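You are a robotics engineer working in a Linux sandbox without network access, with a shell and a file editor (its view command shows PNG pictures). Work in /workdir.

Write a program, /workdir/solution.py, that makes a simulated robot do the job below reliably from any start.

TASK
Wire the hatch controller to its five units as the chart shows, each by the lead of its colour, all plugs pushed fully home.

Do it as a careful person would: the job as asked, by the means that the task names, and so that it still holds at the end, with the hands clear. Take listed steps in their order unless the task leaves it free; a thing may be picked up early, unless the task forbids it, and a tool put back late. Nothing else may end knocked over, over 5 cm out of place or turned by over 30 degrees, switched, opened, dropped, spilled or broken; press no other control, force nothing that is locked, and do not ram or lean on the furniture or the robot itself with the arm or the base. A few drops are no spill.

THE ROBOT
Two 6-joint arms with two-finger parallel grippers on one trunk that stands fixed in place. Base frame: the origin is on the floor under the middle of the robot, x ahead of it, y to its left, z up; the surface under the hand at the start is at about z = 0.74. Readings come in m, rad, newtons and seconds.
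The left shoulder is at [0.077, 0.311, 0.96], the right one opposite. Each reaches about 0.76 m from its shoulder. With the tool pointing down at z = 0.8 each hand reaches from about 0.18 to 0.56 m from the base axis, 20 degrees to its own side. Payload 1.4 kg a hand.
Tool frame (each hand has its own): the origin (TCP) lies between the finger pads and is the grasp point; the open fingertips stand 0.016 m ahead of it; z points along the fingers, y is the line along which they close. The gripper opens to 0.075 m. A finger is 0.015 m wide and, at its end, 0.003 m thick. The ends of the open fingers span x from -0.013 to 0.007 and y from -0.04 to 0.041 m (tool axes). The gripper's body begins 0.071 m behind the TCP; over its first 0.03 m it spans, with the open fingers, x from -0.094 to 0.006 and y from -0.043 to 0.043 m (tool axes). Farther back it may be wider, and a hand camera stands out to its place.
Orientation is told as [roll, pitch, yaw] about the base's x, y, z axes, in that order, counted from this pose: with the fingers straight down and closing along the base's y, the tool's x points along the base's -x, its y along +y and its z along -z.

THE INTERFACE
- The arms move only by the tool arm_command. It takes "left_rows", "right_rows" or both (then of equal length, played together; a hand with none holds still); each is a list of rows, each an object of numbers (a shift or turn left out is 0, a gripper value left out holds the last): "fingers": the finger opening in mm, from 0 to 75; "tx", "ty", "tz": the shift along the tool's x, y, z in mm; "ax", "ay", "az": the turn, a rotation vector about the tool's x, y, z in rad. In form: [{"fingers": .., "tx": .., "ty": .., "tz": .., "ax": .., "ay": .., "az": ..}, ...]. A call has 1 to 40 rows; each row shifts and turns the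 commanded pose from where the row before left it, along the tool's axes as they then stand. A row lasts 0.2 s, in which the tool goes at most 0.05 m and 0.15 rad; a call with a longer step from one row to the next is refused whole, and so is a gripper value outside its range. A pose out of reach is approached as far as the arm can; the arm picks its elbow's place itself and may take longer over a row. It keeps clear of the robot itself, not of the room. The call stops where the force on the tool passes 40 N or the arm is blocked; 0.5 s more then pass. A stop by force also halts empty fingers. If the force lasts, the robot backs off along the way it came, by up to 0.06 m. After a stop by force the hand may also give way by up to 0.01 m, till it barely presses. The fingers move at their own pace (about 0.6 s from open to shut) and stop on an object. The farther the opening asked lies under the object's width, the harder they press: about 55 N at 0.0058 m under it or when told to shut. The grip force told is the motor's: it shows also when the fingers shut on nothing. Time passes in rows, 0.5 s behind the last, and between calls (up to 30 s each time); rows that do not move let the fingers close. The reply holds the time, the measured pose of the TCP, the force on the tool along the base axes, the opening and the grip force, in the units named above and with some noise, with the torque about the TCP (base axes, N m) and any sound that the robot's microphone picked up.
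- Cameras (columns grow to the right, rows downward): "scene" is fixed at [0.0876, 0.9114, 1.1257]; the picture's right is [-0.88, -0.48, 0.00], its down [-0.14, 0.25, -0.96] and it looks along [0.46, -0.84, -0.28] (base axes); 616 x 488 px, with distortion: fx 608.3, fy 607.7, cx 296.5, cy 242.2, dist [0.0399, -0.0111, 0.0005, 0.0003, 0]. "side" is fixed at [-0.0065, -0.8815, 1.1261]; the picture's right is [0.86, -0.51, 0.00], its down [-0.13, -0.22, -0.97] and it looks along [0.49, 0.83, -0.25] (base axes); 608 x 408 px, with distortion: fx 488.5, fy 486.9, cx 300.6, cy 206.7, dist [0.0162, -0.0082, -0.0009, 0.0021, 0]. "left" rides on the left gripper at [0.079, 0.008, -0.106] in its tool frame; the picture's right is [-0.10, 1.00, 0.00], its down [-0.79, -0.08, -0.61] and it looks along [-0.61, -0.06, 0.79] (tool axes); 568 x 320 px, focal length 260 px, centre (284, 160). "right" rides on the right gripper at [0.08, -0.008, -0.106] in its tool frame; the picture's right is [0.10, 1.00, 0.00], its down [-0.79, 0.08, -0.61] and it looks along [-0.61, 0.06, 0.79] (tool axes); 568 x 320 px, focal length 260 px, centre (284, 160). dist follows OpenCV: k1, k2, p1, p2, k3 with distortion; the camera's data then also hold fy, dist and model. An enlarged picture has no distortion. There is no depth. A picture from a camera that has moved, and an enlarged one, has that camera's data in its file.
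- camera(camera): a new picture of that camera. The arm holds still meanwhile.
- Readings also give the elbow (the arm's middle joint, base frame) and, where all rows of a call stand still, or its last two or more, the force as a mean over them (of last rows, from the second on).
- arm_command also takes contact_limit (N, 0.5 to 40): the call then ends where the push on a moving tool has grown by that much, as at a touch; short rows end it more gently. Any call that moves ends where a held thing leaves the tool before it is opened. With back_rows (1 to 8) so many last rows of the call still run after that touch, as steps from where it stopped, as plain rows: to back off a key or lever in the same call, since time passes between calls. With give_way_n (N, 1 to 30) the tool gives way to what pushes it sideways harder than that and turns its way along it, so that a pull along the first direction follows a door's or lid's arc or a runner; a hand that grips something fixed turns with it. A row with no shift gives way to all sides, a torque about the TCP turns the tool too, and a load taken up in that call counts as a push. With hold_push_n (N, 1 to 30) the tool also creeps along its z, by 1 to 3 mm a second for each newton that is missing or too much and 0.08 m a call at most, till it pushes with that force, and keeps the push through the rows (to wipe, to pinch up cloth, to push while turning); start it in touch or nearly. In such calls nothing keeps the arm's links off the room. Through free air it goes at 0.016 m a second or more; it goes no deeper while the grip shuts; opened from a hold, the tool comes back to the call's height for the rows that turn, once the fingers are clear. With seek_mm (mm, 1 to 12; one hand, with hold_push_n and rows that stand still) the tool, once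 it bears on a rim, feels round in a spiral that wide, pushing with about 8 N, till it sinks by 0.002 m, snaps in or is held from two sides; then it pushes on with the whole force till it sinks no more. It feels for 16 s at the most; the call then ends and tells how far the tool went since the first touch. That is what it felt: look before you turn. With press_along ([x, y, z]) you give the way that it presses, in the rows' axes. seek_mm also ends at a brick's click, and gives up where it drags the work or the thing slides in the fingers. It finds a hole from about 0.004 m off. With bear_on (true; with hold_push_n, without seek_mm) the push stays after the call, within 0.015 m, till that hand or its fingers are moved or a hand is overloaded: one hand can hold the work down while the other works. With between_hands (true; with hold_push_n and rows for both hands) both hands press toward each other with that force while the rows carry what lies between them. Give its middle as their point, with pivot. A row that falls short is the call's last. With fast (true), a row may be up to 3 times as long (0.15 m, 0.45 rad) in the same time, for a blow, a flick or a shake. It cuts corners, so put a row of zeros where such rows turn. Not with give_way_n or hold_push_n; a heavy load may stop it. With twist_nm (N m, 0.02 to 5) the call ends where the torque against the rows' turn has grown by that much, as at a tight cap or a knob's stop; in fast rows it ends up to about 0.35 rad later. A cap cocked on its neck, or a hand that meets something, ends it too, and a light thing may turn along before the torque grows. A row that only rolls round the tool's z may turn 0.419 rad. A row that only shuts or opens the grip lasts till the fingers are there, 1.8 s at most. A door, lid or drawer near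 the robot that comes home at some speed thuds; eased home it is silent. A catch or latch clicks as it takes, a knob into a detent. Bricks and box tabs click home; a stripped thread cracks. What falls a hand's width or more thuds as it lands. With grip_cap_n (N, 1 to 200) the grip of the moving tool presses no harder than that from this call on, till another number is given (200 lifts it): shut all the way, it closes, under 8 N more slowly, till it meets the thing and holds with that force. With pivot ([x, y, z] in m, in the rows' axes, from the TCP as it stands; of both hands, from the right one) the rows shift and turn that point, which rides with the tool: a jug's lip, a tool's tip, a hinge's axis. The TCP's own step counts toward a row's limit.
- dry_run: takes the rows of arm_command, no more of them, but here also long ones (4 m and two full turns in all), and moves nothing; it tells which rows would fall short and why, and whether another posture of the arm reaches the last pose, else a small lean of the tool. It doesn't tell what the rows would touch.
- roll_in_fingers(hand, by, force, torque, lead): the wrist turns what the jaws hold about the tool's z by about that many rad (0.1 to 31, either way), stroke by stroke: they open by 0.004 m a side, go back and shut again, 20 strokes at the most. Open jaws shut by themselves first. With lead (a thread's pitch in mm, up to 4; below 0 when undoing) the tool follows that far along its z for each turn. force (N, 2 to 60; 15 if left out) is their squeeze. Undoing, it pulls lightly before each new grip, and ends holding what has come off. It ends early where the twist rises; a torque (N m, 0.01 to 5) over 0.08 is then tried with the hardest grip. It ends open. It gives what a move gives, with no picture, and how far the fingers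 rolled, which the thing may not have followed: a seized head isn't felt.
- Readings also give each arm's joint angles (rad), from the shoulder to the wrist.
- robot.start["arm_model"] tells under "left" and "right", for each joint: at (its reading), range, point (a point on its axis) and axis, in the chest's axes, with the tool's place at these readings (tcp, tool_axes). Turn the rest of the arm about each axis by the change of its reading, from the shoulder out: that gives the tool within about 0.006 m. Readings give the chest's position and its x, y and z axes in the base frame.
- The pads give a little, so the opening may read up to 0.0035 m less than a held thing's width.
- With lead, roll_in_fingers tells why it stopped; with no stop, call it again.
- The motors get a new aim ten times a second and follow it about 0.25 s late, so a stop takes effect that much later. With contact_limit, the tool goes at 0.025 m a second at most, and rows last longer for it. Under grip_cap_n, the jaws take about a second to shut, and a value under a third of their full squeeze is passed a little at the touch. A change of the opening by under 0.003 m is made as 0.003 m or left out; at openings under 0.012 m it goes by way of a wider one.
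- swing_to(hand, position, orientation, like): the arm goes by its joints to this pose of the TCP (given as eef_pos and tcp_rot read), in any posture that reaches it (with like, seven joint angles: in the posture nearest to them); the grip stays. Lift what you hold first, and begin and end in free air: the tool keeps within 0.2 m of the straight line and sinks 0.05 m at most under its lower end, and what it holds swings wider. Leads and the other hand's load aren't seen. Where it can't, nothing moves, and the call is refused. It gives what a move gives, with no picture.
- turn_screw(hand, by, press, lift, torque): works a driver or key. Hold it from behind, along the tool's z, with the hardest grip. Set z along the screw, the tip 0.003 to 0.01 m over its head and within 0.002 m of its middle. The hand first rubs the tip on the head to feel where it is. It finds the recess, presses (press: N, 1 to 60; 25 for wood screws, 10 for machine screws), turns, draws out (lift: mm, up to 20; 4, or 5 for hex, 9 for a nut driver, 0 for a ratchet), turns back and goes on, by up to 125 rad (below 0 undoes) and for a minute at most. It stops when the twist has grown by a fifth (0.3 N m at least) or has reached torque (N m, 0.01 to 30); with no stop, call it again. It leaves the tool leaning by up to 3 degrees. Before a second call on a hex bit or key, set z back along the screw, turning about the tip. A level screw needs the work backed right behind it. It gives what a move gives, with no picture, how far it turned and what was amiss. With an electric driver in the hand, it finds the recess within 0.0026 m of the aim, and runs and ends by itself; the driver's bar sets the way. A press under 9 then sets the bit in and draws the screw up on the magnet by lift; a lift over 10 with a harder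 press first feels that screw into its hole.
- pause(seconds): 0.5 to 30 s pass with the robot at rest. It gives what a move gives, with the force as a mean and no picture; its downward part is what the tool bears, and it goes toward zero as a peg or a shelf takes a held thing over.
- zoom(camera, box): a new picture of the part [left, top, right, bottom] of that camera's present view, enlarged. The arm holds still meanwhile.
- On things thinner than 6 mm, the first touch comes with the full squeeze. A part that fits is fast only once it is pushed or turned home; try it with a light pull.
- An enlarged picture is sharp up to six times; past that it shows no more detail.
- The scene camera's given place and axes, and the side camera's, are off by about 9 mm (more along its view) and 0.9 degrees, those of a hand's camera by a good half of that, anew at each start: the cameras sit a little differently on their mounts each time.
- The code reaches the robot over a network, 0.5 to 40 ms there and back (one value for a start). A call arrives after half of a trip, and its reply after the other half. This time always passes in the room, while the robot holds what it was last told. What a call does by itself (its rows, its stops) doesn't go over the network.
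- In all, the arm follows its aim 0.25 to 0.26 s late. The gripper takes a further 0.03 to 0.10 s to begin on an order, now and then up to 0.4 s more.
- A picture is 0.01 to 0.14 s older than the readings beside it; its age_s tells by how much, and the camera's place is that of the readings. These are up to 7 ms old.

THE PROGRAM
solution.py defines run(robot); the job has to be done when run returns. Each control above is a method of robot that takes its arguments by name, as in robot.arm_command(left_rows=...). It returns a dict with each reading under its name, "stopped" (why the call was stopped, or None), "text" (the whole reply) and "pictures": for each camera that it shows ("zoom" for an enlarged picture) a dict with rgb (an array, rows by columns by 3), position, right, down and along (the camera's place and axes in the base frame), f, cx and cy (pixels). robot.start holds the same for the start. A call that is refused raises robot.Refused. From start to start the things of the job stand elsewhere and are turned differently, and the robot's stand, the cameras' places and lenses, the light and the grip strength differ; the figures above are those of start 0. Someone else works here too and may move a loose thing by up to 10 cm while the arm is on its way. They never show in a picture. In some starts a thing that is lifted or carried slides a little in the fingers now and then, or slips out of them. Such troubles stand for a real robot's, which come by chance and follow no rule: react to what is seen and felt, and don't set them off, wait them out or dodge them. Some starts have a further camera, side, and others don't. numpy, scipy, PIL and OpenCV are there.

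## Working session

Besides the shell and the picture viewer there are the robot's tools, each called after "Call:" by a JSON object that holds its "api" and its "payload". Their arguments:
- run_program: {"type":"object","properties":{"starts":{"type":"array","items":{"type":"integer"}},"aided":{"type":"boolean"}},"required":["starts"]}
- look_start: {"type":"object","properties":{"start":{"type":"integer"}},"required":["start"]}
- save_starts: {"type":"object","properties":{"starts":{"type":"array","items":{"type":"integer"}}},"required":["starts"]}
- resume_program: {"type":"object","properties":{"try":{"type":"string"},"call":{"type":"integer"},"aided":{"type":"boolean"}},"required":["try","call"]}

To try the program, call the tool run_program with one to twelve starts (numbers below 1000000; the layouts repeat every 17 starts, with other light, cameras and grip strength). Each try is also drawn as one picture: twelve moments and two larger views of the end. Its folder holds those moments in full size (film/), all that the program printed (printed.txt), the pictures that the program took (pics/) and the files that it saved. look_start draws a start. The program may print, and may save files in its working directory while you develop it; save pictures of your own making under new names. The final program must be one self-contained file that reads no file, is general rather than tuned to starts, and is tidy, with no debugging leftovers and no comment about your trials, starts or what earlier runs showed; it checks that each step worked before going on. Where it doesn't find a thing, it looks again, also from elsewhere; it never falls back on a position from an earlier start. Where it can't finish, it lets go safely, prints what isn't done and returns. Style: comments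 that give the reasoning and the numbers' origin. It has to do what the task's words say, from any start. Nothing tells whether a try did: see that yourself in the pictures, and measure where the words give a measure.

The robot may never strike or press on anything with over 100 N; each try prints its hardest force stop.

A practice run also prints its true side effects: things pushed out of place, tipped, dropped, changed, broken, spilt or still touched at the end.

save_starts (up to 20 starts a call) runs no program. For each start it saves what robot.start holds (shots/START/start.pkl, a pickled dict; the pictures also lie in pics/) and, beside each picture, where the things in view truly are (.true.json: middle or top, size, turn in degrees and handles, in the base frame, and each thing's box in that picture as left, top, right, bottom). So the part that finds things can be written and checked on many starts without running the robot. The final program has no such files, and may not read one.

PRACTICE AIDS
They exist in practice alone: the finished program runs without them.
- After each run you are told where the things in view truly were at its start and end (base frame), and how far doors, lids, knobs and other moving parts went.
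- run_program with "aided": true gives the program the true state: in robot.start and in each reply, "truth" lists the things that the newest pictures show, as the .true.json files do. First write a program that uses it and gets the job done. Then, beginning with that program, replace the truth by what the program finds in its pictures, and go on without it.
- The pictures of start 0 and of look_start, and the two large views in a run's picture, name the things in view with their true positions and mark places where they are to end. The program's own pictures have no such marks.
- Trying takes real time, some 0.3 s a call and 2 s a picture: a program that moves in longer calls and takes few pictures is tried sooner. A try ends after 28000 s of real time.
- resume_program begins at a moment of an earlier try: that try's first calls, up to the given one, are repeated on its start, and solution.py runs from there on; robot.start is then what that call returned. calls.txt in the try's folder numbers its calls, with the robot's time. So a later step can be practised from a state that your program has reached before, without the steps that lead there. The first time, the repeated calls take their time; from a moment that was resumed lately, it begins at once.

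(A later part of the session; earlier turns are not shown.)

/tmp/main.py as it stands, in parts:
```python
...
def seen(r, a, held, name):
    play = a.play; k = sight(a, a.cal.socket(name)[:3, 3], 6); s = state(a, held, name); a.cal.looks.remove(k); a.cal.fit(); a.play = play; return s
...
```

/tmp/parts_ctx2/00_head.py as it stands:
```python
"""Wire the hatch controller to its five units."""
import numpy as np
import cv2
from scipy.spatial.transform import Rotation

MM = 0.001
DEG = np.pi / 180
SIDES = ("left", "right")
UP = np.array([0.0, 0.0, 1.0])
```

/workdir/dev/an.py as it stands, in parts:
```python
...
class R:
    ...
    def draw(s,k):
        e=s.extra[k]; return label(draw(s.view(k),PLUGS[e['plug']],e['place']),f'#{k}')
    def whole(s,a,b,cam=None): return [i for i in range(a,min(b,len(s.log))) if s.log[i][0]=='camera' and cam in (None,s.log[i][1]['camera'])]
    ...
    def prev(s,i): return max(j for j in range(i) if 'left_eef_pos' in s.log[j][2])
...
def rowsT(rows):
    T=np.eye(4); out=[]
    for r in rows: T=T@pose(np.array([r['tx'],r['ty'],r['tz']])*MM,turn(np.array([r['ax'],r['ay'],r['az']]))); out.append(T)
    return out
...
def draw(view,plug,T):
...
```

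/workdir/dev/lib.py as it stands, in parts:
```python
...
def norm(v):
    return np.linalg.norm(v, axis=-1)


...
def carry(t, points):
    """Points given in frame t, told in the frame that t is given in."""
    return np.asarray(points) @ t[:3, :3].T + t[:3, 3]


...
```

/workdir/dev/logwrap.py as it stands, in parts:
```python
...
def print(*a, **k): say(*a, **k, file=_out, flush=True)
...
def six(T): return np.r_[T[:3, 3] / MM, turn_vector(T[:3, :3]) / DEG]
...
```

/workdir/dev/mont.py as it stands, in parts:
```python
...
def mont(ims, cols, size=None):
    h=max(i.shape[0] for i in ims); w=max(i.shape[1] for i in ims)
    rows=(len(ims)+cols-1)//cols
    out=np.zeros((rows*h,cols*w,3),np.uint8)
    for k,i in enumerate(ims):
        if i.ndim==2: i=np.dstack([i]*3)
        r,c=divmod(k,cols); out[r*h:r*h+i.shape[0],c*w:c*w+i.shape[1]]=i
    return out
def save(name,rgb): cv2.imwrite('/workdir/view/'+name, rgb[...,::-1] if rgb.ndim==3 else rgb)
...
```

View /workdir/view/a.png

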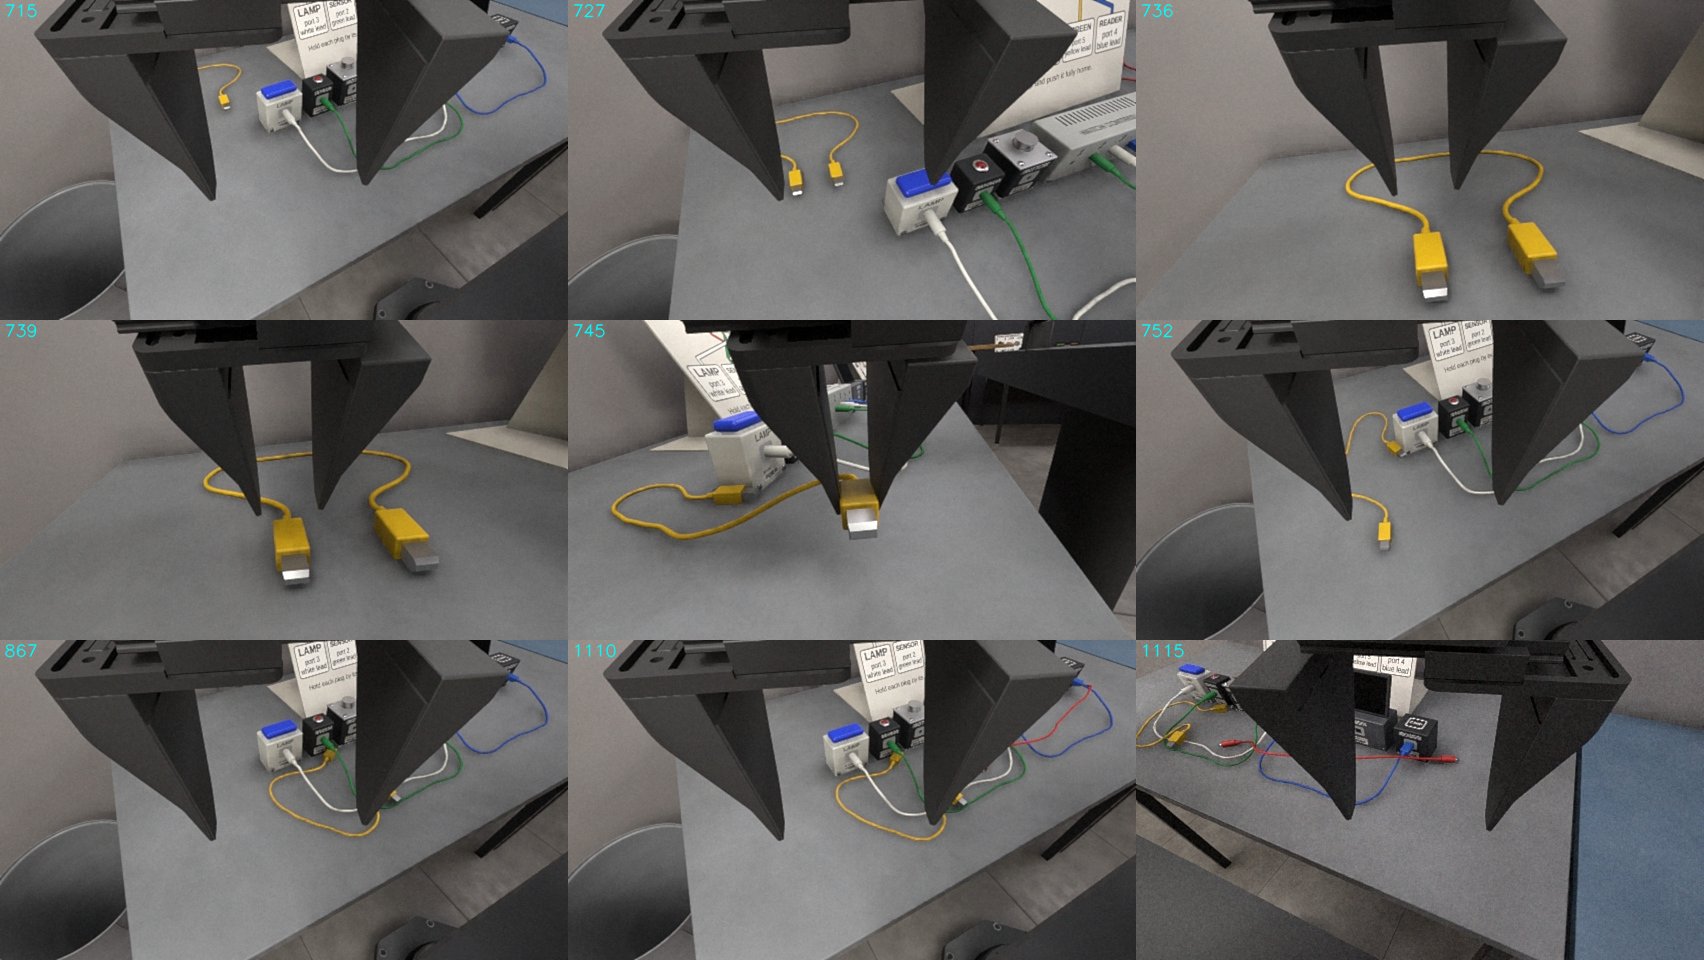

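```bash
cd /workdir && dev/py <<'EOF'
r=R(11,3); ims=[r.draw(k) for k in (20,22)]
for k in (20,22): print(six(r.extra[k]['place']), r.extra[k]['camera'][:3,3], r.extra[k]['table'])
ims+=[r.im(r.whole(155,176)[0])]
r=R(11,0); ims+=[r.draw(k) for k in (21,30,33)]
save('a.png',mont(ims,3))
for st in (3,7,10):
    r=R(11,st); seen=[]
    for i,e in enumerate(r.log):
        if e[0]=='arm_command' and "robot's body" in e[2]['text']:
            c=list(e[1])[0][:-5]; import re; row=int(re.search(r'\(row (\d+)',e[2]['text'])[1])
            T=r.T(r.prev(i),c)@rowsT(e[1][c+'_rows'])[row-1]
            if all(norm(T[:3,3]-s)>0.02 for s in seen):
                seen.append(T[:3,3]); print(st,i,c,row,len(e[1][c+'_rows']),'tcp',T[:3,3]*1e3,'cam',carry(T,(.079,0,-.106))*1e3,'end',carry(r.T(i,c),(.079,0,-.106))*1e3,r.q(i,c), re.search(r'can: ([^(]*)',e[2]['text'])[1])
EOF
```

```text
[406.3  221.98 731.14  -2.08  -2.68 -40.92] [ 0.17 -0.46  1.08] 0.7332176046906778
[401.01 203.62 740.57   0.34   0.8  -34.32] [0.29 0.33 0.83] 0.7331931895306835
3 820 left 1 7 tcp [285.18 -59.89 796.83] cam [ 194.4  -140.01  849.9 ] end [ 197.43 -144.7   861.21] [1.11 0.85 1.32 1.14 2.06 1.86] row 1 
3 1015 right 15 18 tcp [213.39  37.81 818.94] cam [252.43 -77.65 870.14] end [ 241.36 -109.87  884.8 ] [ 1.02  0.25  2.2   0.33  1.23 -0.71] row 15 
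7 464 right 3 5 tcp [310.03  43.57 815.91] cam [195.85  95.49 857.67] end [196.83  85.46 827.52] [1.06 0.71 1.69 0.7  2.17 1.51] row 3 
7 466 right 1 5 tcp [302.51  33.83 785.14] cam [189.82  88.35 827.64] end [196.49  83.99 827.73] [1.06 0.71 1.69 0.71 2.17 1.51] row 1 
7 518 right 1 5 tcp [304.07  -9.77 778.36] cam [190.08 -64.08 817.52] end [191.42 -65.36 803.85] [ 0.94  0.48  2.3  -0.2   1.84  0.43] row 1 
7 525 right 1 15 tcp [299.96 -41.49 801.95] cam [187.01 -91.08 849.5 ] end [190.01 -72.93 849.78] [ 0.93  0.31  2.28 -0.    1.84  0.42] row 1 
7 1140 right 17 36 tcp [ 311.9  -382.09  806.55] cam [ 187.54 -405.69  844.67] end [ 195.66 -409.61  849.38] [-0.45 -0.03  2.69 -0.07  1.22 -0.55] row 17 
10 344 left 20 21 tcp [275.26 347.75 815.63] cam [152.2  346.9  863.92] end [155.3  341.68 867.03] [-0.22 -0.29  2.82  0.06  1.47 -0.21] row 20 
10 347 left 3 5 tcp [253.1  341.63 816.01] cam [129.99 342.93 864.17] end [142.85 341.6  865.8 ] [-0.24 -0.36  2.87  0.08  1.46 -0.23] row 3 
10 2395 right 3 8 tcp [ 261.78 -305.71  769.73] cam [ 171.99 -269.55  859.77] end [ 171.2  -268.37  864.03] [-0.03  0.12  2.62  0.23  1.66  0.33] row 3 
```

View /workdir/view/a.png

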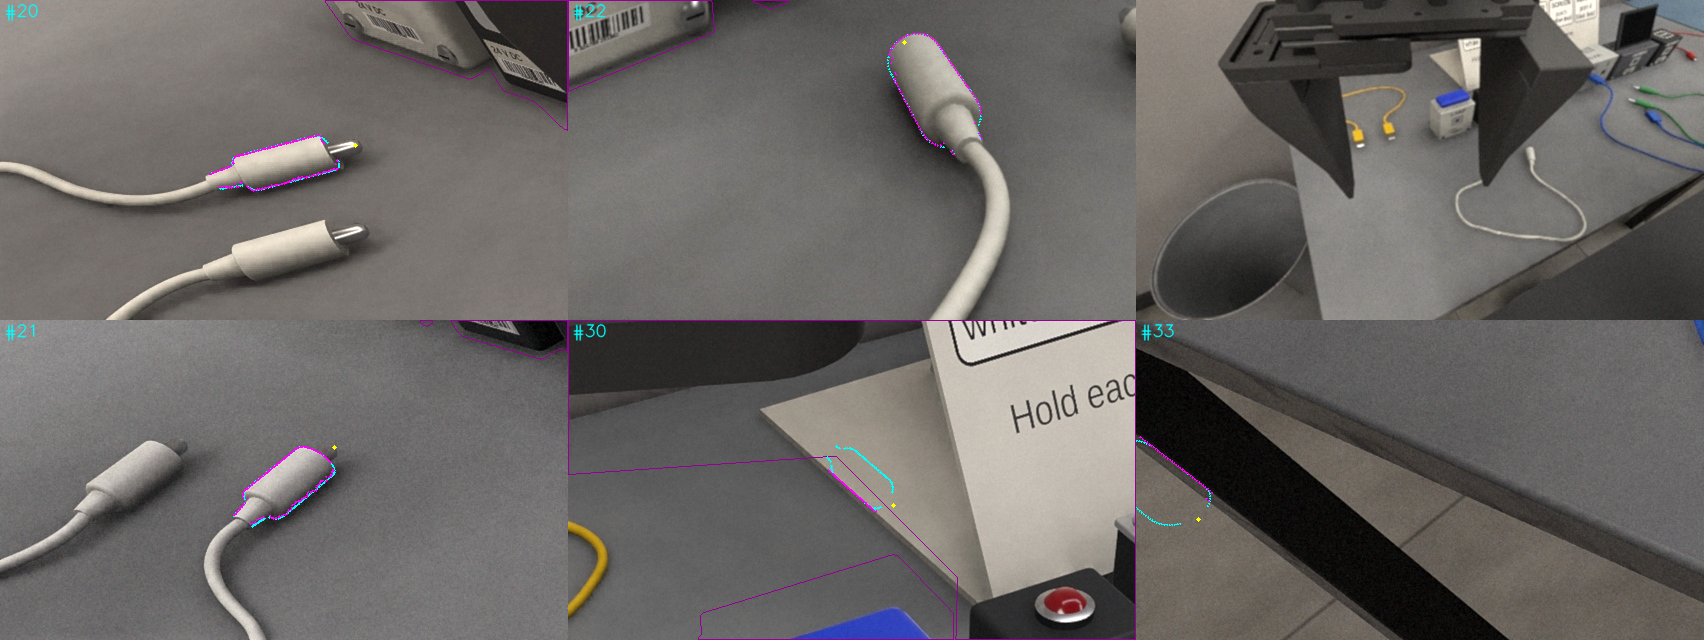

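```bash
cd /workdir && ls -la . dev parts && wc -l parts/*
```

```text
.:
total 128
drwxr-xr-x  9 agent agent  4096 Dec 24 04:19 .
drwxr-xr-x 22 root  root   4096 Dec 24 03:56 ..
drwxr-xr-x  2 agent agent  4096 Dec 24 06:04 dev
drwxr-xr-x  2 agent agent  4096 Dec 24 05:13 parts
drwxr-xr-x  2 agent agent  4096 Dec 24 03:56 pics
drwxr-xr-x 34 agent agent  4096 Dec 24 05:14 runs
drwxr-xr-x 19 agent agent  4096 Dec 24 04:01 shots
-rw-r--r--  1 agent agent 85376 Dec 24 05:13 solution.py
drwxr-xr-x  3 agent agent  4096 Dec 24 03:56 start0
drwxr-xr-x  2 agent agent  4096 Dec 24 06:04 view

dev:
total 395276
drwxr-xr-x 2 agent agent     4096 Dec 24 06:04 .
drwxr-xr-x 9 agent agent     4096 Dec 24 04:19 ..
-rw-r--r-- 1 agent agent     2625 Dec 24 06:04 an.py
-rw-r--r-- 1 agent agent     2298 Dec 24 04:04 base0.py
-rwxr-xr-x 1 agent agent      215 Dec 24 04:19 build.sh
-rw-r--r-- 1 agent agent  1758651 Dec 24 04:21 cals.pkl
-rw-r--r-- 1 agent agent     2428 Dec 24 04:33 exp1.py
-rw-r--r-- 1 agent agent     3864 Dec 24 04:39 exp2.py
-rw-r--r-- 1 agent agent     3733 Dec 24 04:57 exp3.py
-rw-r--r-- 1 agent agent     5161 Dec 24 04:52 exp_common.py
-rw-r--r-- 1 agent agent     2419 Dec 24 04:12 kfit.py
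-rw-r--r-- 1 agent agent      687 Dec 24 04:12 kfit0.pkl
-rw-r--r-- 1 agent agent      687 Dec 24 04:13 kfit12.pkl
-rw-r--r-- 1 agent agent      687 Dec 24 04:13 kfit13.pkl
-rw-r--r-- 1 agent agent      687 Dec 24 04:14 kfit16.pkl
-rw-r--r-- 1 agent agent     1838 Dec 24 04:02 kin.py
-rw-r--r-- 1 agent agent    82780 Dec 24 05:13 lib.py
-rw-r--r-- 1 agent agent     2584 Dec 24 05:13 logwrap.py
-rw-r--r-- 1 agent agent       12 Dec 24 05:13 main.py
-rw-r--r-- 1 agent agent     1798 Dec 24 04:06 mont.py
-rwxr-xr-x 1 agent agent      182 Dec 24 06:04 py
-rw-r--r-- 1 agent agent     1891 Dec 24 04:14 rowtex.py
-rw-r--r-- 1 agent agent     2268 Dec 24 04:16 rowtex2.py
-rwxr-xr-x 1 agent agent      467 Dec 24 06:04 s.sh
-rw-r--r-- 1 agent agent     4568 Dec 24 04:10 sfm.py
-rw-r--r-- 1 agent agent 98961201 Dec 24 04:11 sfm0.pkl
-rw-r--r-- 1 agent agent 98772563 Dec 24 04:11 sfm12.pkl
-rw-r--r-- 1 agent agent 98591154 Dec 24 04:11 sfm13.pkl
-rw-r--r-- 1 agent agent 98614565 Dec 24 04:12 sfm16.pkl
-rw-r--r-- 1 agent agent      998 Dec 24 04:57 t_block.py
-rw-r--r-- 1 agent agent     1469 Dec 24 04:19 t_cal.py
-rw-r--r-- 1 agent agent     1097 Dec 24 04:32 t_find.py
-rw-r--r-- 1 agent agent      964 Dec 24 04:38 t_k.py
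-rw-r--r-- 1 agent agent     1103 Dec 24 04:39 t_mask.py
-rw-r--r-- 1 agent agent     1437 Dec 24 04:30 t_rest.py
-rw-r--r-- 1 agent agent     2525 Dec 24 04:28 t_shape.py
-rw-r--r-- 1 agent agent  7833728 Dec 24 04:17 tex.npy

parts:
total 116
drwxr-xr-x 2 agent agent  4096 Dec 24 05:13 .
drwxr-xr-x 9 agent agent  4096 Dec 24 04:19 ..
-rw-r--r-- 1 agent agent   439 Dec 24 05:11 00_head.py
-rw-r--r-- 1 agent agent  5627 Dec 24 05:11 10_geometry.py
-rw-r--r-- 1 agent agent  7490 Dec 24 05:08 20_panel.py
-rw-r--r-- 1 agent agent  8857 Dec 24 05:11 30_calibration.py
-rw-r--r-- 1 agent agent  3093 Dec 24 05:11 35_fingers.py
-rw-r--r-- 1 agent agent 12744 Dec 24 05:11 40_plugs.py
-rw-r--r-- 1 agent agent  4831 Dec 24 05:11 45_table.py
-rw-r--r-- 1 agent agent 12850 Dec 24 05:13 50_arm.py
-rw-r--r-- 1 agent agent  6548 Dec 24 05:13 60_grip.py
-rw-r--r-- 1 agent agent  5645 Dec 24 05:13 70_plugging.py
-rw-r--r-- 1 agent agent 14656 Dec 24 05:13 80_job.py
   17 parts/00_head.py
  159 parts/10_geometry.py
  144 parts/20_panel.py
  180 parts/30_calibration.py
   57 parts/35_fingers.py
  241 parts/40_plugs.py
   85 parts/45_table.py
  252 parts/50_arm.py
  119 parts/60_grip.py
  107 parts/70_plugging.py
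  269 parts/80_job.py
 1630 total
```

```bash
cd /workdir && cat parts/00_head.py parts/10_geometry.py parts/45_table.py
```

```text
"""Wire the hatch controller to its five units."""
from collections import namedtuple
from functools import cached_property
from itertools import product

import numpy as np
import cv2
from scipy.spatial.transform import Rotation

MM = 0.001
DEG = np.pi / 180
SIDES = ("left", "right")
UP = np.array([0.0, 0.0, 1.0])


class Hindered(Exception):
    """A step didn't work out. The job then clears the hands, looks again and tries anew."""


# ---------------------------------------------------------------- geometry
# Poses are 4x4 matrices. Lengths are in metres unless a comment says mm.

FINGERS_DOWN = np.diag([-1.0, 1.0, -1.0])   # tool axes at roll = pitch = yaw = 0


def norm(v):
    return np.linalg.norm(v, axis=-1)


def wrap(angle):
    return (angle + np.pi) % (2 * np.pi) - np.pi


def skew(v):
    """Matrices K with K @ w == cross(v, w), for one vector or many."""
    v = np.asarray(v, float)
    k = np.zeros(v.shape[:-1] + (3, 3))
    k[..., 2, 1], k[..., 0, 2], k[..., 1, 0] = v[..., 0], v[..., 1], v[..., 2]
    return k - np.swapaxes(k, -1, -2)


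def turn(vector):
    """Rotation matrix of a rotation vector."""
    angle = float(np.sqrt(np.dot(vector, vector)))
    if angle < 1e-12:
        return np.eye(3)
    k = skew(np.asarray(vector) / angle)
    return np.eye(3) + np.sin(angle) * k + (1 - np.cos(angle)) * k @ k


def turn_vector(matrix):
    return Rotation.from_matrix(matrix).as_rotvec()


def pose(position=(0, 0, 0), axes=np.eye(3)):
    t = np.eye(4)
    t[:3, :3], t[:3, 3] = axes, position
    return t


def level_pose(position, yaw):
    return pose(position, turn(yaw * UP))


def inverse(t):
    return pose(-t[:3, :3].T @ t[:3, 3], t[:3, :3].T)


def carry(t, points):
    """Points given in frame t, told in the frame that t is given in."""
    return np.asarray(points) @ t[:3, :3].T + t[:3, 3]


def raised(t, height):
    return pose(height * UP) @ t


def heading(t):
    return np.arctan2(t[1, 0], t[0, 0])


class Chain:
    """Kinematics of one arm, from the arm_model of the start readings."""

    JOINTS = [0, 1, 3, 4, 5, 6]   # the third of the seven readings is a locked joint

    def __init__(self, start, side):
        model = start["arm_model"][side]
        chest = pose(start["chest position"], np.transpose(start["chest axes"]))
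        self.home = np.array(model["at"])[self.JOINTS]
        self.low, self.high = np.array(model["range"])[self.JOINTS].T
        self.points = carry(chest, model["point"])[self.JOINTS]
        axes = np.array(model["axis"])[self.JOINTS] @ chest[:3, :3].T
        self.axes = axes / norm(axes)[:, None]
        self.skews = skew(self.axes)
        tool_axes = turn(turn_vector(np.transpose(model["tool_axes"])))
        self.tool = chest @ pose(model["tcp"], tool_axes)

    def links(self, q):
        """Tool pose, and a point on and the direction of each joint axis."""
        by = (q - self.home)[:, None, None]
        turns = np.eye(3) + np.sin(by) * self.skews + (1 - np.cos(by)) * self.skews @ self.skews
        axes, shift = np.eye(3), np.zeros(3)
        points, directions = np.empty((6, 3)), np.empty((6, 3))
        for i in range(6):
            points[i], directions[i] = axes @ self.points[i] + shift, axes @ self.axes[i]
            axes = axes @ turns[i]
            shift = points[i] - axes @ self.points[i]
        return pose(shift, axes) @ self.tool, points, directions

    def forward(self, q):
        return self.links(q)[0]

    def solve(self, target, q, limits=(-np.inf, np.inf)):
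        """Damped Newton steps from q; gives the angles and how far they miss (m)."""
        lever = 0.3   # weighs a turn as the shift that it gives at a forearm's length
        for _ in range(40):
            tool, points, axes = self.links(q)
            miss = np.r_[target[:3, 3] - tool[:3, 3],
                         lever * turn_vector(target[:3, :3] @ tool[:3, :3].T)]
            if norm(miss) < 1e-5:
                break
            jac = np.vstack([np.cross(axes, tool[:3, 3] - points).T, lever * axes.T])
            step = np.linalg.solve(jac.T @ jac + 1e-4 * np.eye(6), jac.T @ miss)
            moved = np.clip(q + step * min(1.0, 0.5 / np.abs(step).max()), *limits)
            if norm(moved - q) < 1e-5:
                break
            q = moved
        return q, float(norm(miss))


class Shot:
    """One picture of a hand camera, whole or enlarged."""

    def __init__(self, picture):
        self.rgb = np.asarray(picture["rgb"])
        self.grey = self.rgb.astype(np.float32).mean(axis=2)
        self.f = float(picture["f"])
        # cx, cy count from the picture's corner, array indices from the first pixel's middle.
        self.centre = np.array([picture["cx"], picture["cy"]], float) - 0.5
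        self.size = np.array(self.rgb.shape[1::-1])

    def pixels(self, seen):
        """Pixels of points given in the camera's frame."""
        return self.centre + self.f * seen[..., :2] / np.maximum(seen[..., 2:], 1e-3)

    def slopes(self, pixels):
        return (np.asarray(pixels) - self.centre) / self.f

    def rays(self, pixels):
        slopes = self.slopes(pixels)
        rays = np.concatenate([slopes, np.ones_like(slopes[..., :1])], axis=-1)
        return rays / norm(rays)[..., None]

    def shows(self, pixels, margin=2):
        return np.all((pixels >= margin) & (pixels <= self.size - 1 - margin), axis=-1)


def sample(image, pixels):
    """Bilinear samples of an image on a 2-D array of pixel places."""
    return cv2.remap(image, np.asarray(pixels, np.float32), None, cv2.INTER_LINEAR,
                     borderMode=cv2.BORDER_REPLICATE)


def blur(image, sigma):
    return cv2.GaussianBlur(image, (0, 0), max(float(sigma), 0.3))


def disc(diameter):
    size = 2 * max(int(round((diameter - 1) / 2)), 0) + 1
    return cv2.getStructuringElement(cv2.MORPH_ELLIPSE, (size, size))


def peak_shift(before, at, after):
    """Where the parabola through three samples has its top, counted from the middle one."""
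    return 0.5 * (before - after) / np.minimum(before - 2 * at + after, -1e-9)


# ---------------------------------------------------------------- what is on the table

# The equipment as blocks, in mm: from and to what u, from and to how far behind the fronts, height.
BOXES = [(-334, -266, 0, 50, 74), (-330, -270, 8, 40, 88),     # lamp and its lens
         (-244, -200, 0, 44, 72),                              # sensor
         (-179, -121, 0, 58, 70), (-162, -138, 17, 41, 84),    # motor and its shaft
         (-101, 101, 0, 70, 72),                               # controller
         (121, 239, 0, 50, 68), (121, 239, 30, 60, 138),       # screen and its display
         (261, 329, 0, 58, 68)]                                # reader
ROW_END = 334 * MM
# The chart leans back from its foot, which is this far behind the fronts give or take 20 mm.
CHART_FOOT, CHART_DEPTH, CHART_WIDTH, CHART_HEIGHT = 112, 193, 420, 265


class Table:
    """The obstacles, the plugs that are home, and the views taken since a lead was last moved."""

    def __init__(self, calibration):
        self.cal = calibration
        self.chart = 0.0   # u of its middle
        self.home = set()
        self.views = []

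    def across(self, points):
        """How far points lie before the fronts, and to the right of port 3."""
        local = carry(inverse(self.cal.panel), points)
        return -local[..., 0], -local[..., 1]

    def spot(self, depth, right, height=0.0):
        depth, right = np.broadcast_arrays(depth, right)
        return carry(self.cal.panel, np.stack([-depth, -right, np.full(depth.shape, height - SOCKET_HEIGHT)], -1))

    def blocks(self):
        """Lowest and highest corners, in the panel's frame, of the equipment and of stairs round the chart."""
        stairs = [(self.chart - CHART_WIDTH / 2, self.chart + CHART_WIDTH / 2, CHART_FOOT - 20 + CHART_DEPTH * i / 8,
                   CHART_FOOT + 20 + CHART_DEPTH, CHART_HEIGHT * (i + 1) / 8) for i in range(8)]
        return [np.array([(near, -right, 0), (far, -left, top)]) * MM - SOCKET_HEIGHT * UP
                for left, right, near, far, top in BOXES + stairs]

    def plugged(self):
        """Blocks round the plugs that are home and the stiff first piece of their cables."""
        return [on_front(SOCKETS[name][0], 0) + np.array([(-48, -9, -8), (0, 9, 8)]) * MM for name in self.home]

    def clearance(self, points):
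        """How far each point is from the nearest obstacle."""
        local = carry(inverse(self.cal.panel), points)
        return np.min([box_distance(local - (low + high) / 2, (high - low) / 2, 0)
                       for low, high in self.blocks() + self.plugged()], axis=0)

    def view(self, look, shot, blocks=None):
        """A view in which the gripper and the blocks are marked as hidden; by default all obstacles."""
        camera = self.cal.camera(look)
        hidden, panel = np.zeros(shot.grey.shape, np.uint8), inverse(camera) @ self.cal.panel
        for block in self.blocks() + self.plugged() if blocks is None else blocks:
            points = carry(panel, list(product(*np.linspace(*block, 5).T)))
            if (points[:, 2] > 0.02).any():
                fill_outline(hidden, shot.pixels(points[points[:, 2] > 0.02]))
        hidden = cv2.dilate(hidden, disc(shot.f * 0.008)) | gripper_mask(shot, self.cal.mount(look.side), look.opening)
        return View(shot, camera, hidden, self.cal.table)

    def cables(self, points, colours):
        """Which points have a lead of these colours in every view that shows them."""
        shown, empty = np.zeros(points.shape[:-1], bool), np.zeros(points.shape[:-1], bool)
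        for view in self.views:
            pixels = view.pixels(points)
            mask = np.any([view.leads[colour] for colour in colours], axis=0).astype(np.uint8)
            mask = cv2.dilate(mask, disc(view.shot.f * 0.012))   # two views agree to about 0.3 degrees
            shown |= view.clear(pixels)
            empty |= view.clear(pixels) & (view.pick(mask, pixels) == 0)
        return shown & ~empty

    def find_chart(self):
        """The chart's sides are the two steps in brightness that lie its width apart."""
        step = 3
        u, share = np.meshgrid(np.arange(-360, 361, step), np.linspace(0.1, 0.9, 40))
        points = self.spot(-(CHART_FOOT + CHART_DEPTH * share) * MM, u * MM) + share[..., None] * CHART_HEIGHT * MM * UP
        rise = np.zeros(u.shape[1] - 2)
        for view in self.views:
            pixels = view.pixels(points)
            light, clear = np.log(sample(view.shot.grey, pixels) + 10), view.clear(pixels)
            rise += np.sum(np.clip(light[:, 2:] - light[:, :-2], -0.4, 0.4) * (clear[:, 2:] & clear[:, :-2]), axis=0)
        rise, apart = np.convolve(rise, np.hanning(9), "same"), CHART_WIDTH // step
        self.chart = u[0, 1 + np.argmax(rise[:-apart] - rise[apart:])] + CHART_WIDTH / 2
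```

```bash
cd /workdir && cat parts/50_arm.py
```

```text
# ---------------------------------------------------------------- moving an arm

# A joint rests this far (rad) short of its aim, held by friction; measured by slow reversals.
FRICTION = np.array([4.5, 12, 11, 9, 7, 7]) * 1e-3
# The joints that gravity doesn't load have backlash: the link trails the motor's reading by this.
BACKLASH = np.array([0.14, 0, 0, 0, 0.06, 0]) * DEG
STIFFNESS = np.array([80.0, 80, 80, 10, 10, 10])   # of the joints' control, N m per rad
# Longest step of a row (m). FAST leaves room under the limit of 0.05 for taking up the friction.
LONGEST, FAST, STEADY, SLOW = 0.046, 0.036, 0.02, 0.005
TURN_LEVER = 0.33   # m of step that count as 1 rad of turn: the ratio of a row's two limits
MOST_ROWS = 40
WIDE_OPEN = 75 * MM


def tool_pose(position, yaw, tilt):
    """The tool with its fingers swung by tilt from straight down toward the heading yaw."""
    return pose(position, turn(yaw * UP) @ turn((0, -tilt, 0)) @ FINGERS_DOWN)


def tool_yaw(tool):
    return np.arctan2(-tool[..., 0, 1], tool[..., 1, 1])


def distance(start, goal):
    step = inverse(start) @ goal
    return max(norm(step[:3, 3]), TURN_LEVER * norm(turn_vector(step[:3, :3])))


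def progress(rows):
    """The share of a move that is done after each row; it starts and ends softly."""
    pace = np.ones(max(int(rows + 2.6), 3))
    pace[[0, -2, -1]] = 0.6, 0.6, 0.2
    return np.cumsum(pace) / pace.sum()


class Arm:
    """One arm. Poses and angles are true ones; q holds the joints' readings and aim their last command."""

    def __init__(self, robot, table, side, adrift):
        self.robot, self.table, self.cal, self.side = robot, table, table.cal, side
        self.chain = self.cal.chains[side]
        self.outward = np.sign(self.chain.points[0, 1])
        self.frame = Shot(robot.start["pictures"][side])
        self.adrift = adrift      # the sides whose command the robot has changed; shared by both arms
        self.lag = np.zeros(6)    # where the links stand in their backlash
        self.play = np.zeros(6)   # what the last look at the panel found beyond that
        self.sag = np.zeros(6)    # the middle of the friction band, learnt as the arm moves
        self.read(robot.start)
        self.aim = self.q.copy()

    def read(self, reply):
        # The pose is told with more digits than the joint angles, so it refines them.
        axes = Rotation.from_euler("xyz", reply[self.side + "_tcp_rot"]).as_matrix() @ FINGERS_DOWN
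        rounded = np.array(reply[self.side + "_joint angles"])[Chain.JOINTS]
        self.q = self.chain.solve(pose(reply[self.side + "_eef_pos"], axes), rounded)[0]
        self.opening = reply[self.side + "_gripper_width"]

    @property
    def angles(self):
        return self.q + self.lag + self.play + self.cal.joint_errors(self.side, self.q)

    @property
    def tool(self):
        return self.chain.forward(self.angles)

    @property
    def camera(self):
        return self.tool @ self.cal.mount(self.side)

    def limits(self, spare):
        offsets = self.cal.arm_values(self.side)[:6]
        return self.chain.low + offsets + spare, self.chain.high + offsets - spare

    def posture(self, tools):
        """The arm's bearing, the hand's roll from it, and the share of the arm's length in use, roughly."""
        base, shoulder, elbow, wrist = self.chain.points[:4]
        wrists = (tools @ np.r_[carry(inverse(self.chain.tool), wrist), 1])[..., :3] - base
        bearing = np.arctan2(wrists[..., 1], wrists[..., 0])
        span = np.hypot(norm(wrists[..., :2]) - norm((shoulder - base)[:2]), wrists[..., 2] - (shoulder - base)[2])
        return bearing, wrap(tool_yaw(tools) - bearing), span / (norm(elbow - shoulder) + norm(wrist - elbow))

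    def reach(self, tool, spare=0.06):
        """The angles for a tool pose, with spare rad to the end of every joint's range; or None."""
        bearing, roll, _ = self.posture(tool)
        seed = np.array([bearing * self.chain.axes[0, 2], 0.8, 1.6, 0.8, 1.57, roll * self.chain.axes[5, 2]])
        angles, miss = self.chain.solve(tool, seed, self.limits(spare))
        return angles if miss < 0.1 * MM else None

    def clearance(self, tools, opening):
        points = hand_points(opening)
        return self.table.clearance(np.array([carry(tool, points) for tool in tools])).min()

    def plan(self, goals, step):
        """Angles, row by row, through the goals: the TCP goes straight and the joints turn it evenly."""
        path = [self.angles]
        for goal in goals:
            first, last = path[-1], self.reach(goal)
            if last is None:
                raise Hindered("a pose is out of reach")
            start = self.chain.forward(first)
            for share in progress(max(distance(start, goal), 0.2 * np.abs(last - first).max()) / step):
                angles = first + share * (last - first)
                tool = self.chain.forward(angles)
                tool[:3, 3] = start[:3, 3] + share * (goal - start)[:3, 3]
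                path.append(self.chain.solve(tool, angles, self.limits(0.05))[0])

    def aims_along(self, path):
        """Aims that lead each joint by its friction, on the side to which it is going."""
        lead, band, aims = self.aim - self.sag - self.q - self.lag, FRICTION + BACKLASH, []
        for before, angles in zip(path, path[1:]):
            lead = np.clip(lead + 3 * (angles - before), np.minimum(lead, -band), np.maximum(lead, band))
            lead = np.where(np.abs(angles - before) > 0.005, np.clip(lead, -band, band), lead)
            aims.append(angles - self.cal.joint_errors(self.side, angles) - self.play + self.sag + lead)
        return aims

    def within_rows(self, aims):
        """The aims, with more put between those that lie farther apart than a row can go."""
        spaced = []
        for before, after in zip([self.aim, *aims], aims):
            count = int(distance(self.chain.forward(before), self.chain.forward(after)) / LONGEST) + 1
            spaced += list(np.linspace(before, after, count + 1)[1:])
        return spaced

    def anchor(self):
        """After a stop the commanded pose is unknown; a swing to where the tool is makes it known again."""
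        if self.side not in self.adrift:
            return
        self.adrift.remove(self.side)
        self.read(self.robot.pause(seconds=0.5))
        self.aim, tool = self.q.copy(), self.chain.forward(self.q)
        turned = Rotation.from_matrix(tool[:3, :3] @ FINGERS_DOWN).as_euler("xyz")
        try:
            self.read(self.robot.swing_to(hand=self.side, position=tool[:3, 3].tolist(), orientation=turned.tolist()))
        except self.robot.Refused:
            pass   # then the measured pose is the best guess of the command

    def send(self, aims, fingers=None):
        """Rows count from the last commanded pose, so any aims can be told as rows. Gives what was heard."""
        self.anchor()
        aims, heard = self.within_rows(aims), ""
        for first in range(0, len(aims), MOST_ROWS):
            part = np.array([self.aim, *aims[first:first + MOST_ROWS]])
            tools, rows = [self.chain.forward(aim) for aim in part], []
            for before, after in zip(tools, tools[1:]):
                step = inverse(before) @ after
                values = np.r_[step[:3, 3] / MM, turn_vector(step[:3, :3])].tolist()
                rows.append(dict(zip(("tx", "ty", "tz", "ax", "ay", "az"), values)))
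            if fingers is not None:
                rows[0]["fingers"] = fingers / MM
            reply = self.robot.arm_command(**{self.side + "_rows": rows})
            motor, self.aim, heard = self.q, part[-1], heard + str(reply.get("heard", ""))
            self.read(reply)
            # Replay the motors' way through friction and backlash, to know where the links now are.
            for aim in part - self.sag:
                moved = np.clip(motor, aim - FRICTION, aim + FRICTION)
                moved = np.where(np.abs(moved - self.q) > 2 * FRICTION, moved, motor)
                self.lag, motor = np.clip(self.lag - (moved - motor), -BACKLASH, BACKLASH), moved
            self.lag = np.clip(self.lag - (self.q - motor), -BACKLASH, BACKLASH)
            if reply["stopped"] or "out of reach" in reply["text"]:
                self.adrift.update(SIDES)
                raise Hindered(reply["stopped"] or "the arm fell short")
        return heard

    def follow(self, path, fingers=None, touching=False):
        self.send(self.aims_along(path), fingers)
        if not touching:
            last = path[-1] - path[-4]
            off = self.aim - self.q - np.sign(last) * FRICTION - self.sag
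            self.sag += np.where(np.abs(last) > FRICTION, 0.4 * np.clip(off, -FRICTION, FRICTION), 0)

    def move(self, *goals, step=FAST, fingers=None, touching=False):
        self.anchor()
        self.follow(self.plan(goals, step), fingers, touching)

    def travel(self, *goals, step=FAST, fingers=None):
        """As move, but by way of the lowest height at which the hand clears the obstacles."""
        self.anchor()
        start, opening = self.tool, max(self.opening, fingers or 0)
        room = min(12 * MM, self.clearance([start, goals[-1]], opening) - 3 * MM)
        for height in self.cal.table + np.array([0, 0.09, 0.13, 0.18]):
            way = [raised(tool, max(height - tool[2, 3], 0)) for tool in (start, *goals)]
            path = self.plan(way[int(start[2, 3] >= height):] + [goals[-1]] * int(goals[-1][2, 3] < height), step)
            if self.clearance(map(self.chain.forward, path), opening) > room:
                return self.follow(path, fingers)
        raise Hindered("there is no free way")

    def set_fingers(self, opening):
        self.anchor()
        self.send([self.aim], opening)

    def strained(self, goal, point, force):
        """The aim at which the joints hold the tool at goal while it pushes with a force at a point."""
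        angles = self.chain.solve(goal, self.angles)[0]
        _, pivots, axes = self.chain.links(angles)
        return angles - self.angles + self.q + self.sag + np.cross(axes, point - pivots) @ force / STIFFNESS

    def look(self, whole=True):
        look = Look(self.side, self.q + self.lag, self.opening)
        look.play = self.play.copy()
        if whole:
            look.shots.append(Shot(self.robot.camera(camera=self.side)["pictures"][self.side]))
        return look

    def crop(self, look, middle, times):
        """Add an enlarged picture round a pixel of the whole one to a look."""
        size = self.frame.size / times
        corner = np.clip(middle - size / 2, 0, self.frame.size - size)
        reply = self.robot.zoom(camera=self.side, box=np.r_[corner, corner + size].tolist())
        look.shots.append(Shot(reply["pictures"]["zoom"]))
        return look.shots[-1]

    def enlarge(self, look, point, times):
        return self.crop(look, self.frame.pixels(carry(inverse(self.cal.camera(look)), point)), times)

    def look_at_panel(self):
        """A look with the nearest socket in view enlarged."""
        look = self.look()
        sockets = np.array([self.cal.socket(name)[:3, 3] for name in SOCKETS])
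        sockets = sockets[self.frame.shows(self.frame.pixels(carry(inverse(self.camera), sockets)), 10)]
        if len(sockets):
            self.enlarge(look, sockets[norm(sockets - self.tool[:3, 3]).argmin()], 2.2)
        return look

    def learn(self, look):
        """Take a look of the unloaded arm into the calibration; tells how many marks held."""
        count = self.cal.add(look) or self.cal.add(look, 15.0)
        self.play, look.shots = look.play.copy(), []
        return count

    def measure_fingertips(self):
        """Tie the camera to the fingers. It needs a plain ground behind them; tells whether it held."""
        mount, points, rays = self.cal.mount(self.side), [], []
        for opening in (60 * MM, 16 * MM):
            self.set_fingers(opening)
            for way in (-1, 1):
                points.append(FINGERTIP * (1, way, 1) + (0, way * self.opening / 2, 0))
                shot = self.enlarge(self.look(False), carry(self.tool, points[-1] - (5 * MM, 0, 5 * MM)), 5)
                rays.append(find_fingertip(shot, mount, points[-1]))
                if rays[-1] is None:
                    return False
        # Four rays fix the camera's three shifts with room to spare, so a false tip shows as a misfit.
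        found = np.array(points), np.array(rays), np.full(4, 0.2 * MM / norm(mount[:3, 3]))
        miss, by_point = ray_residuals(mount, *found, 1e3)
        jac = by_point.reshape(-1, 3)
        if np.abs(miss - jac @ np.linalg.lstsq(jac, miss, rcond=None)[0]).max() > 3:
            return False
        self.cal.fingertips[self.side] = found
        self.cal.fit((30, 5, 2))
        return True
```

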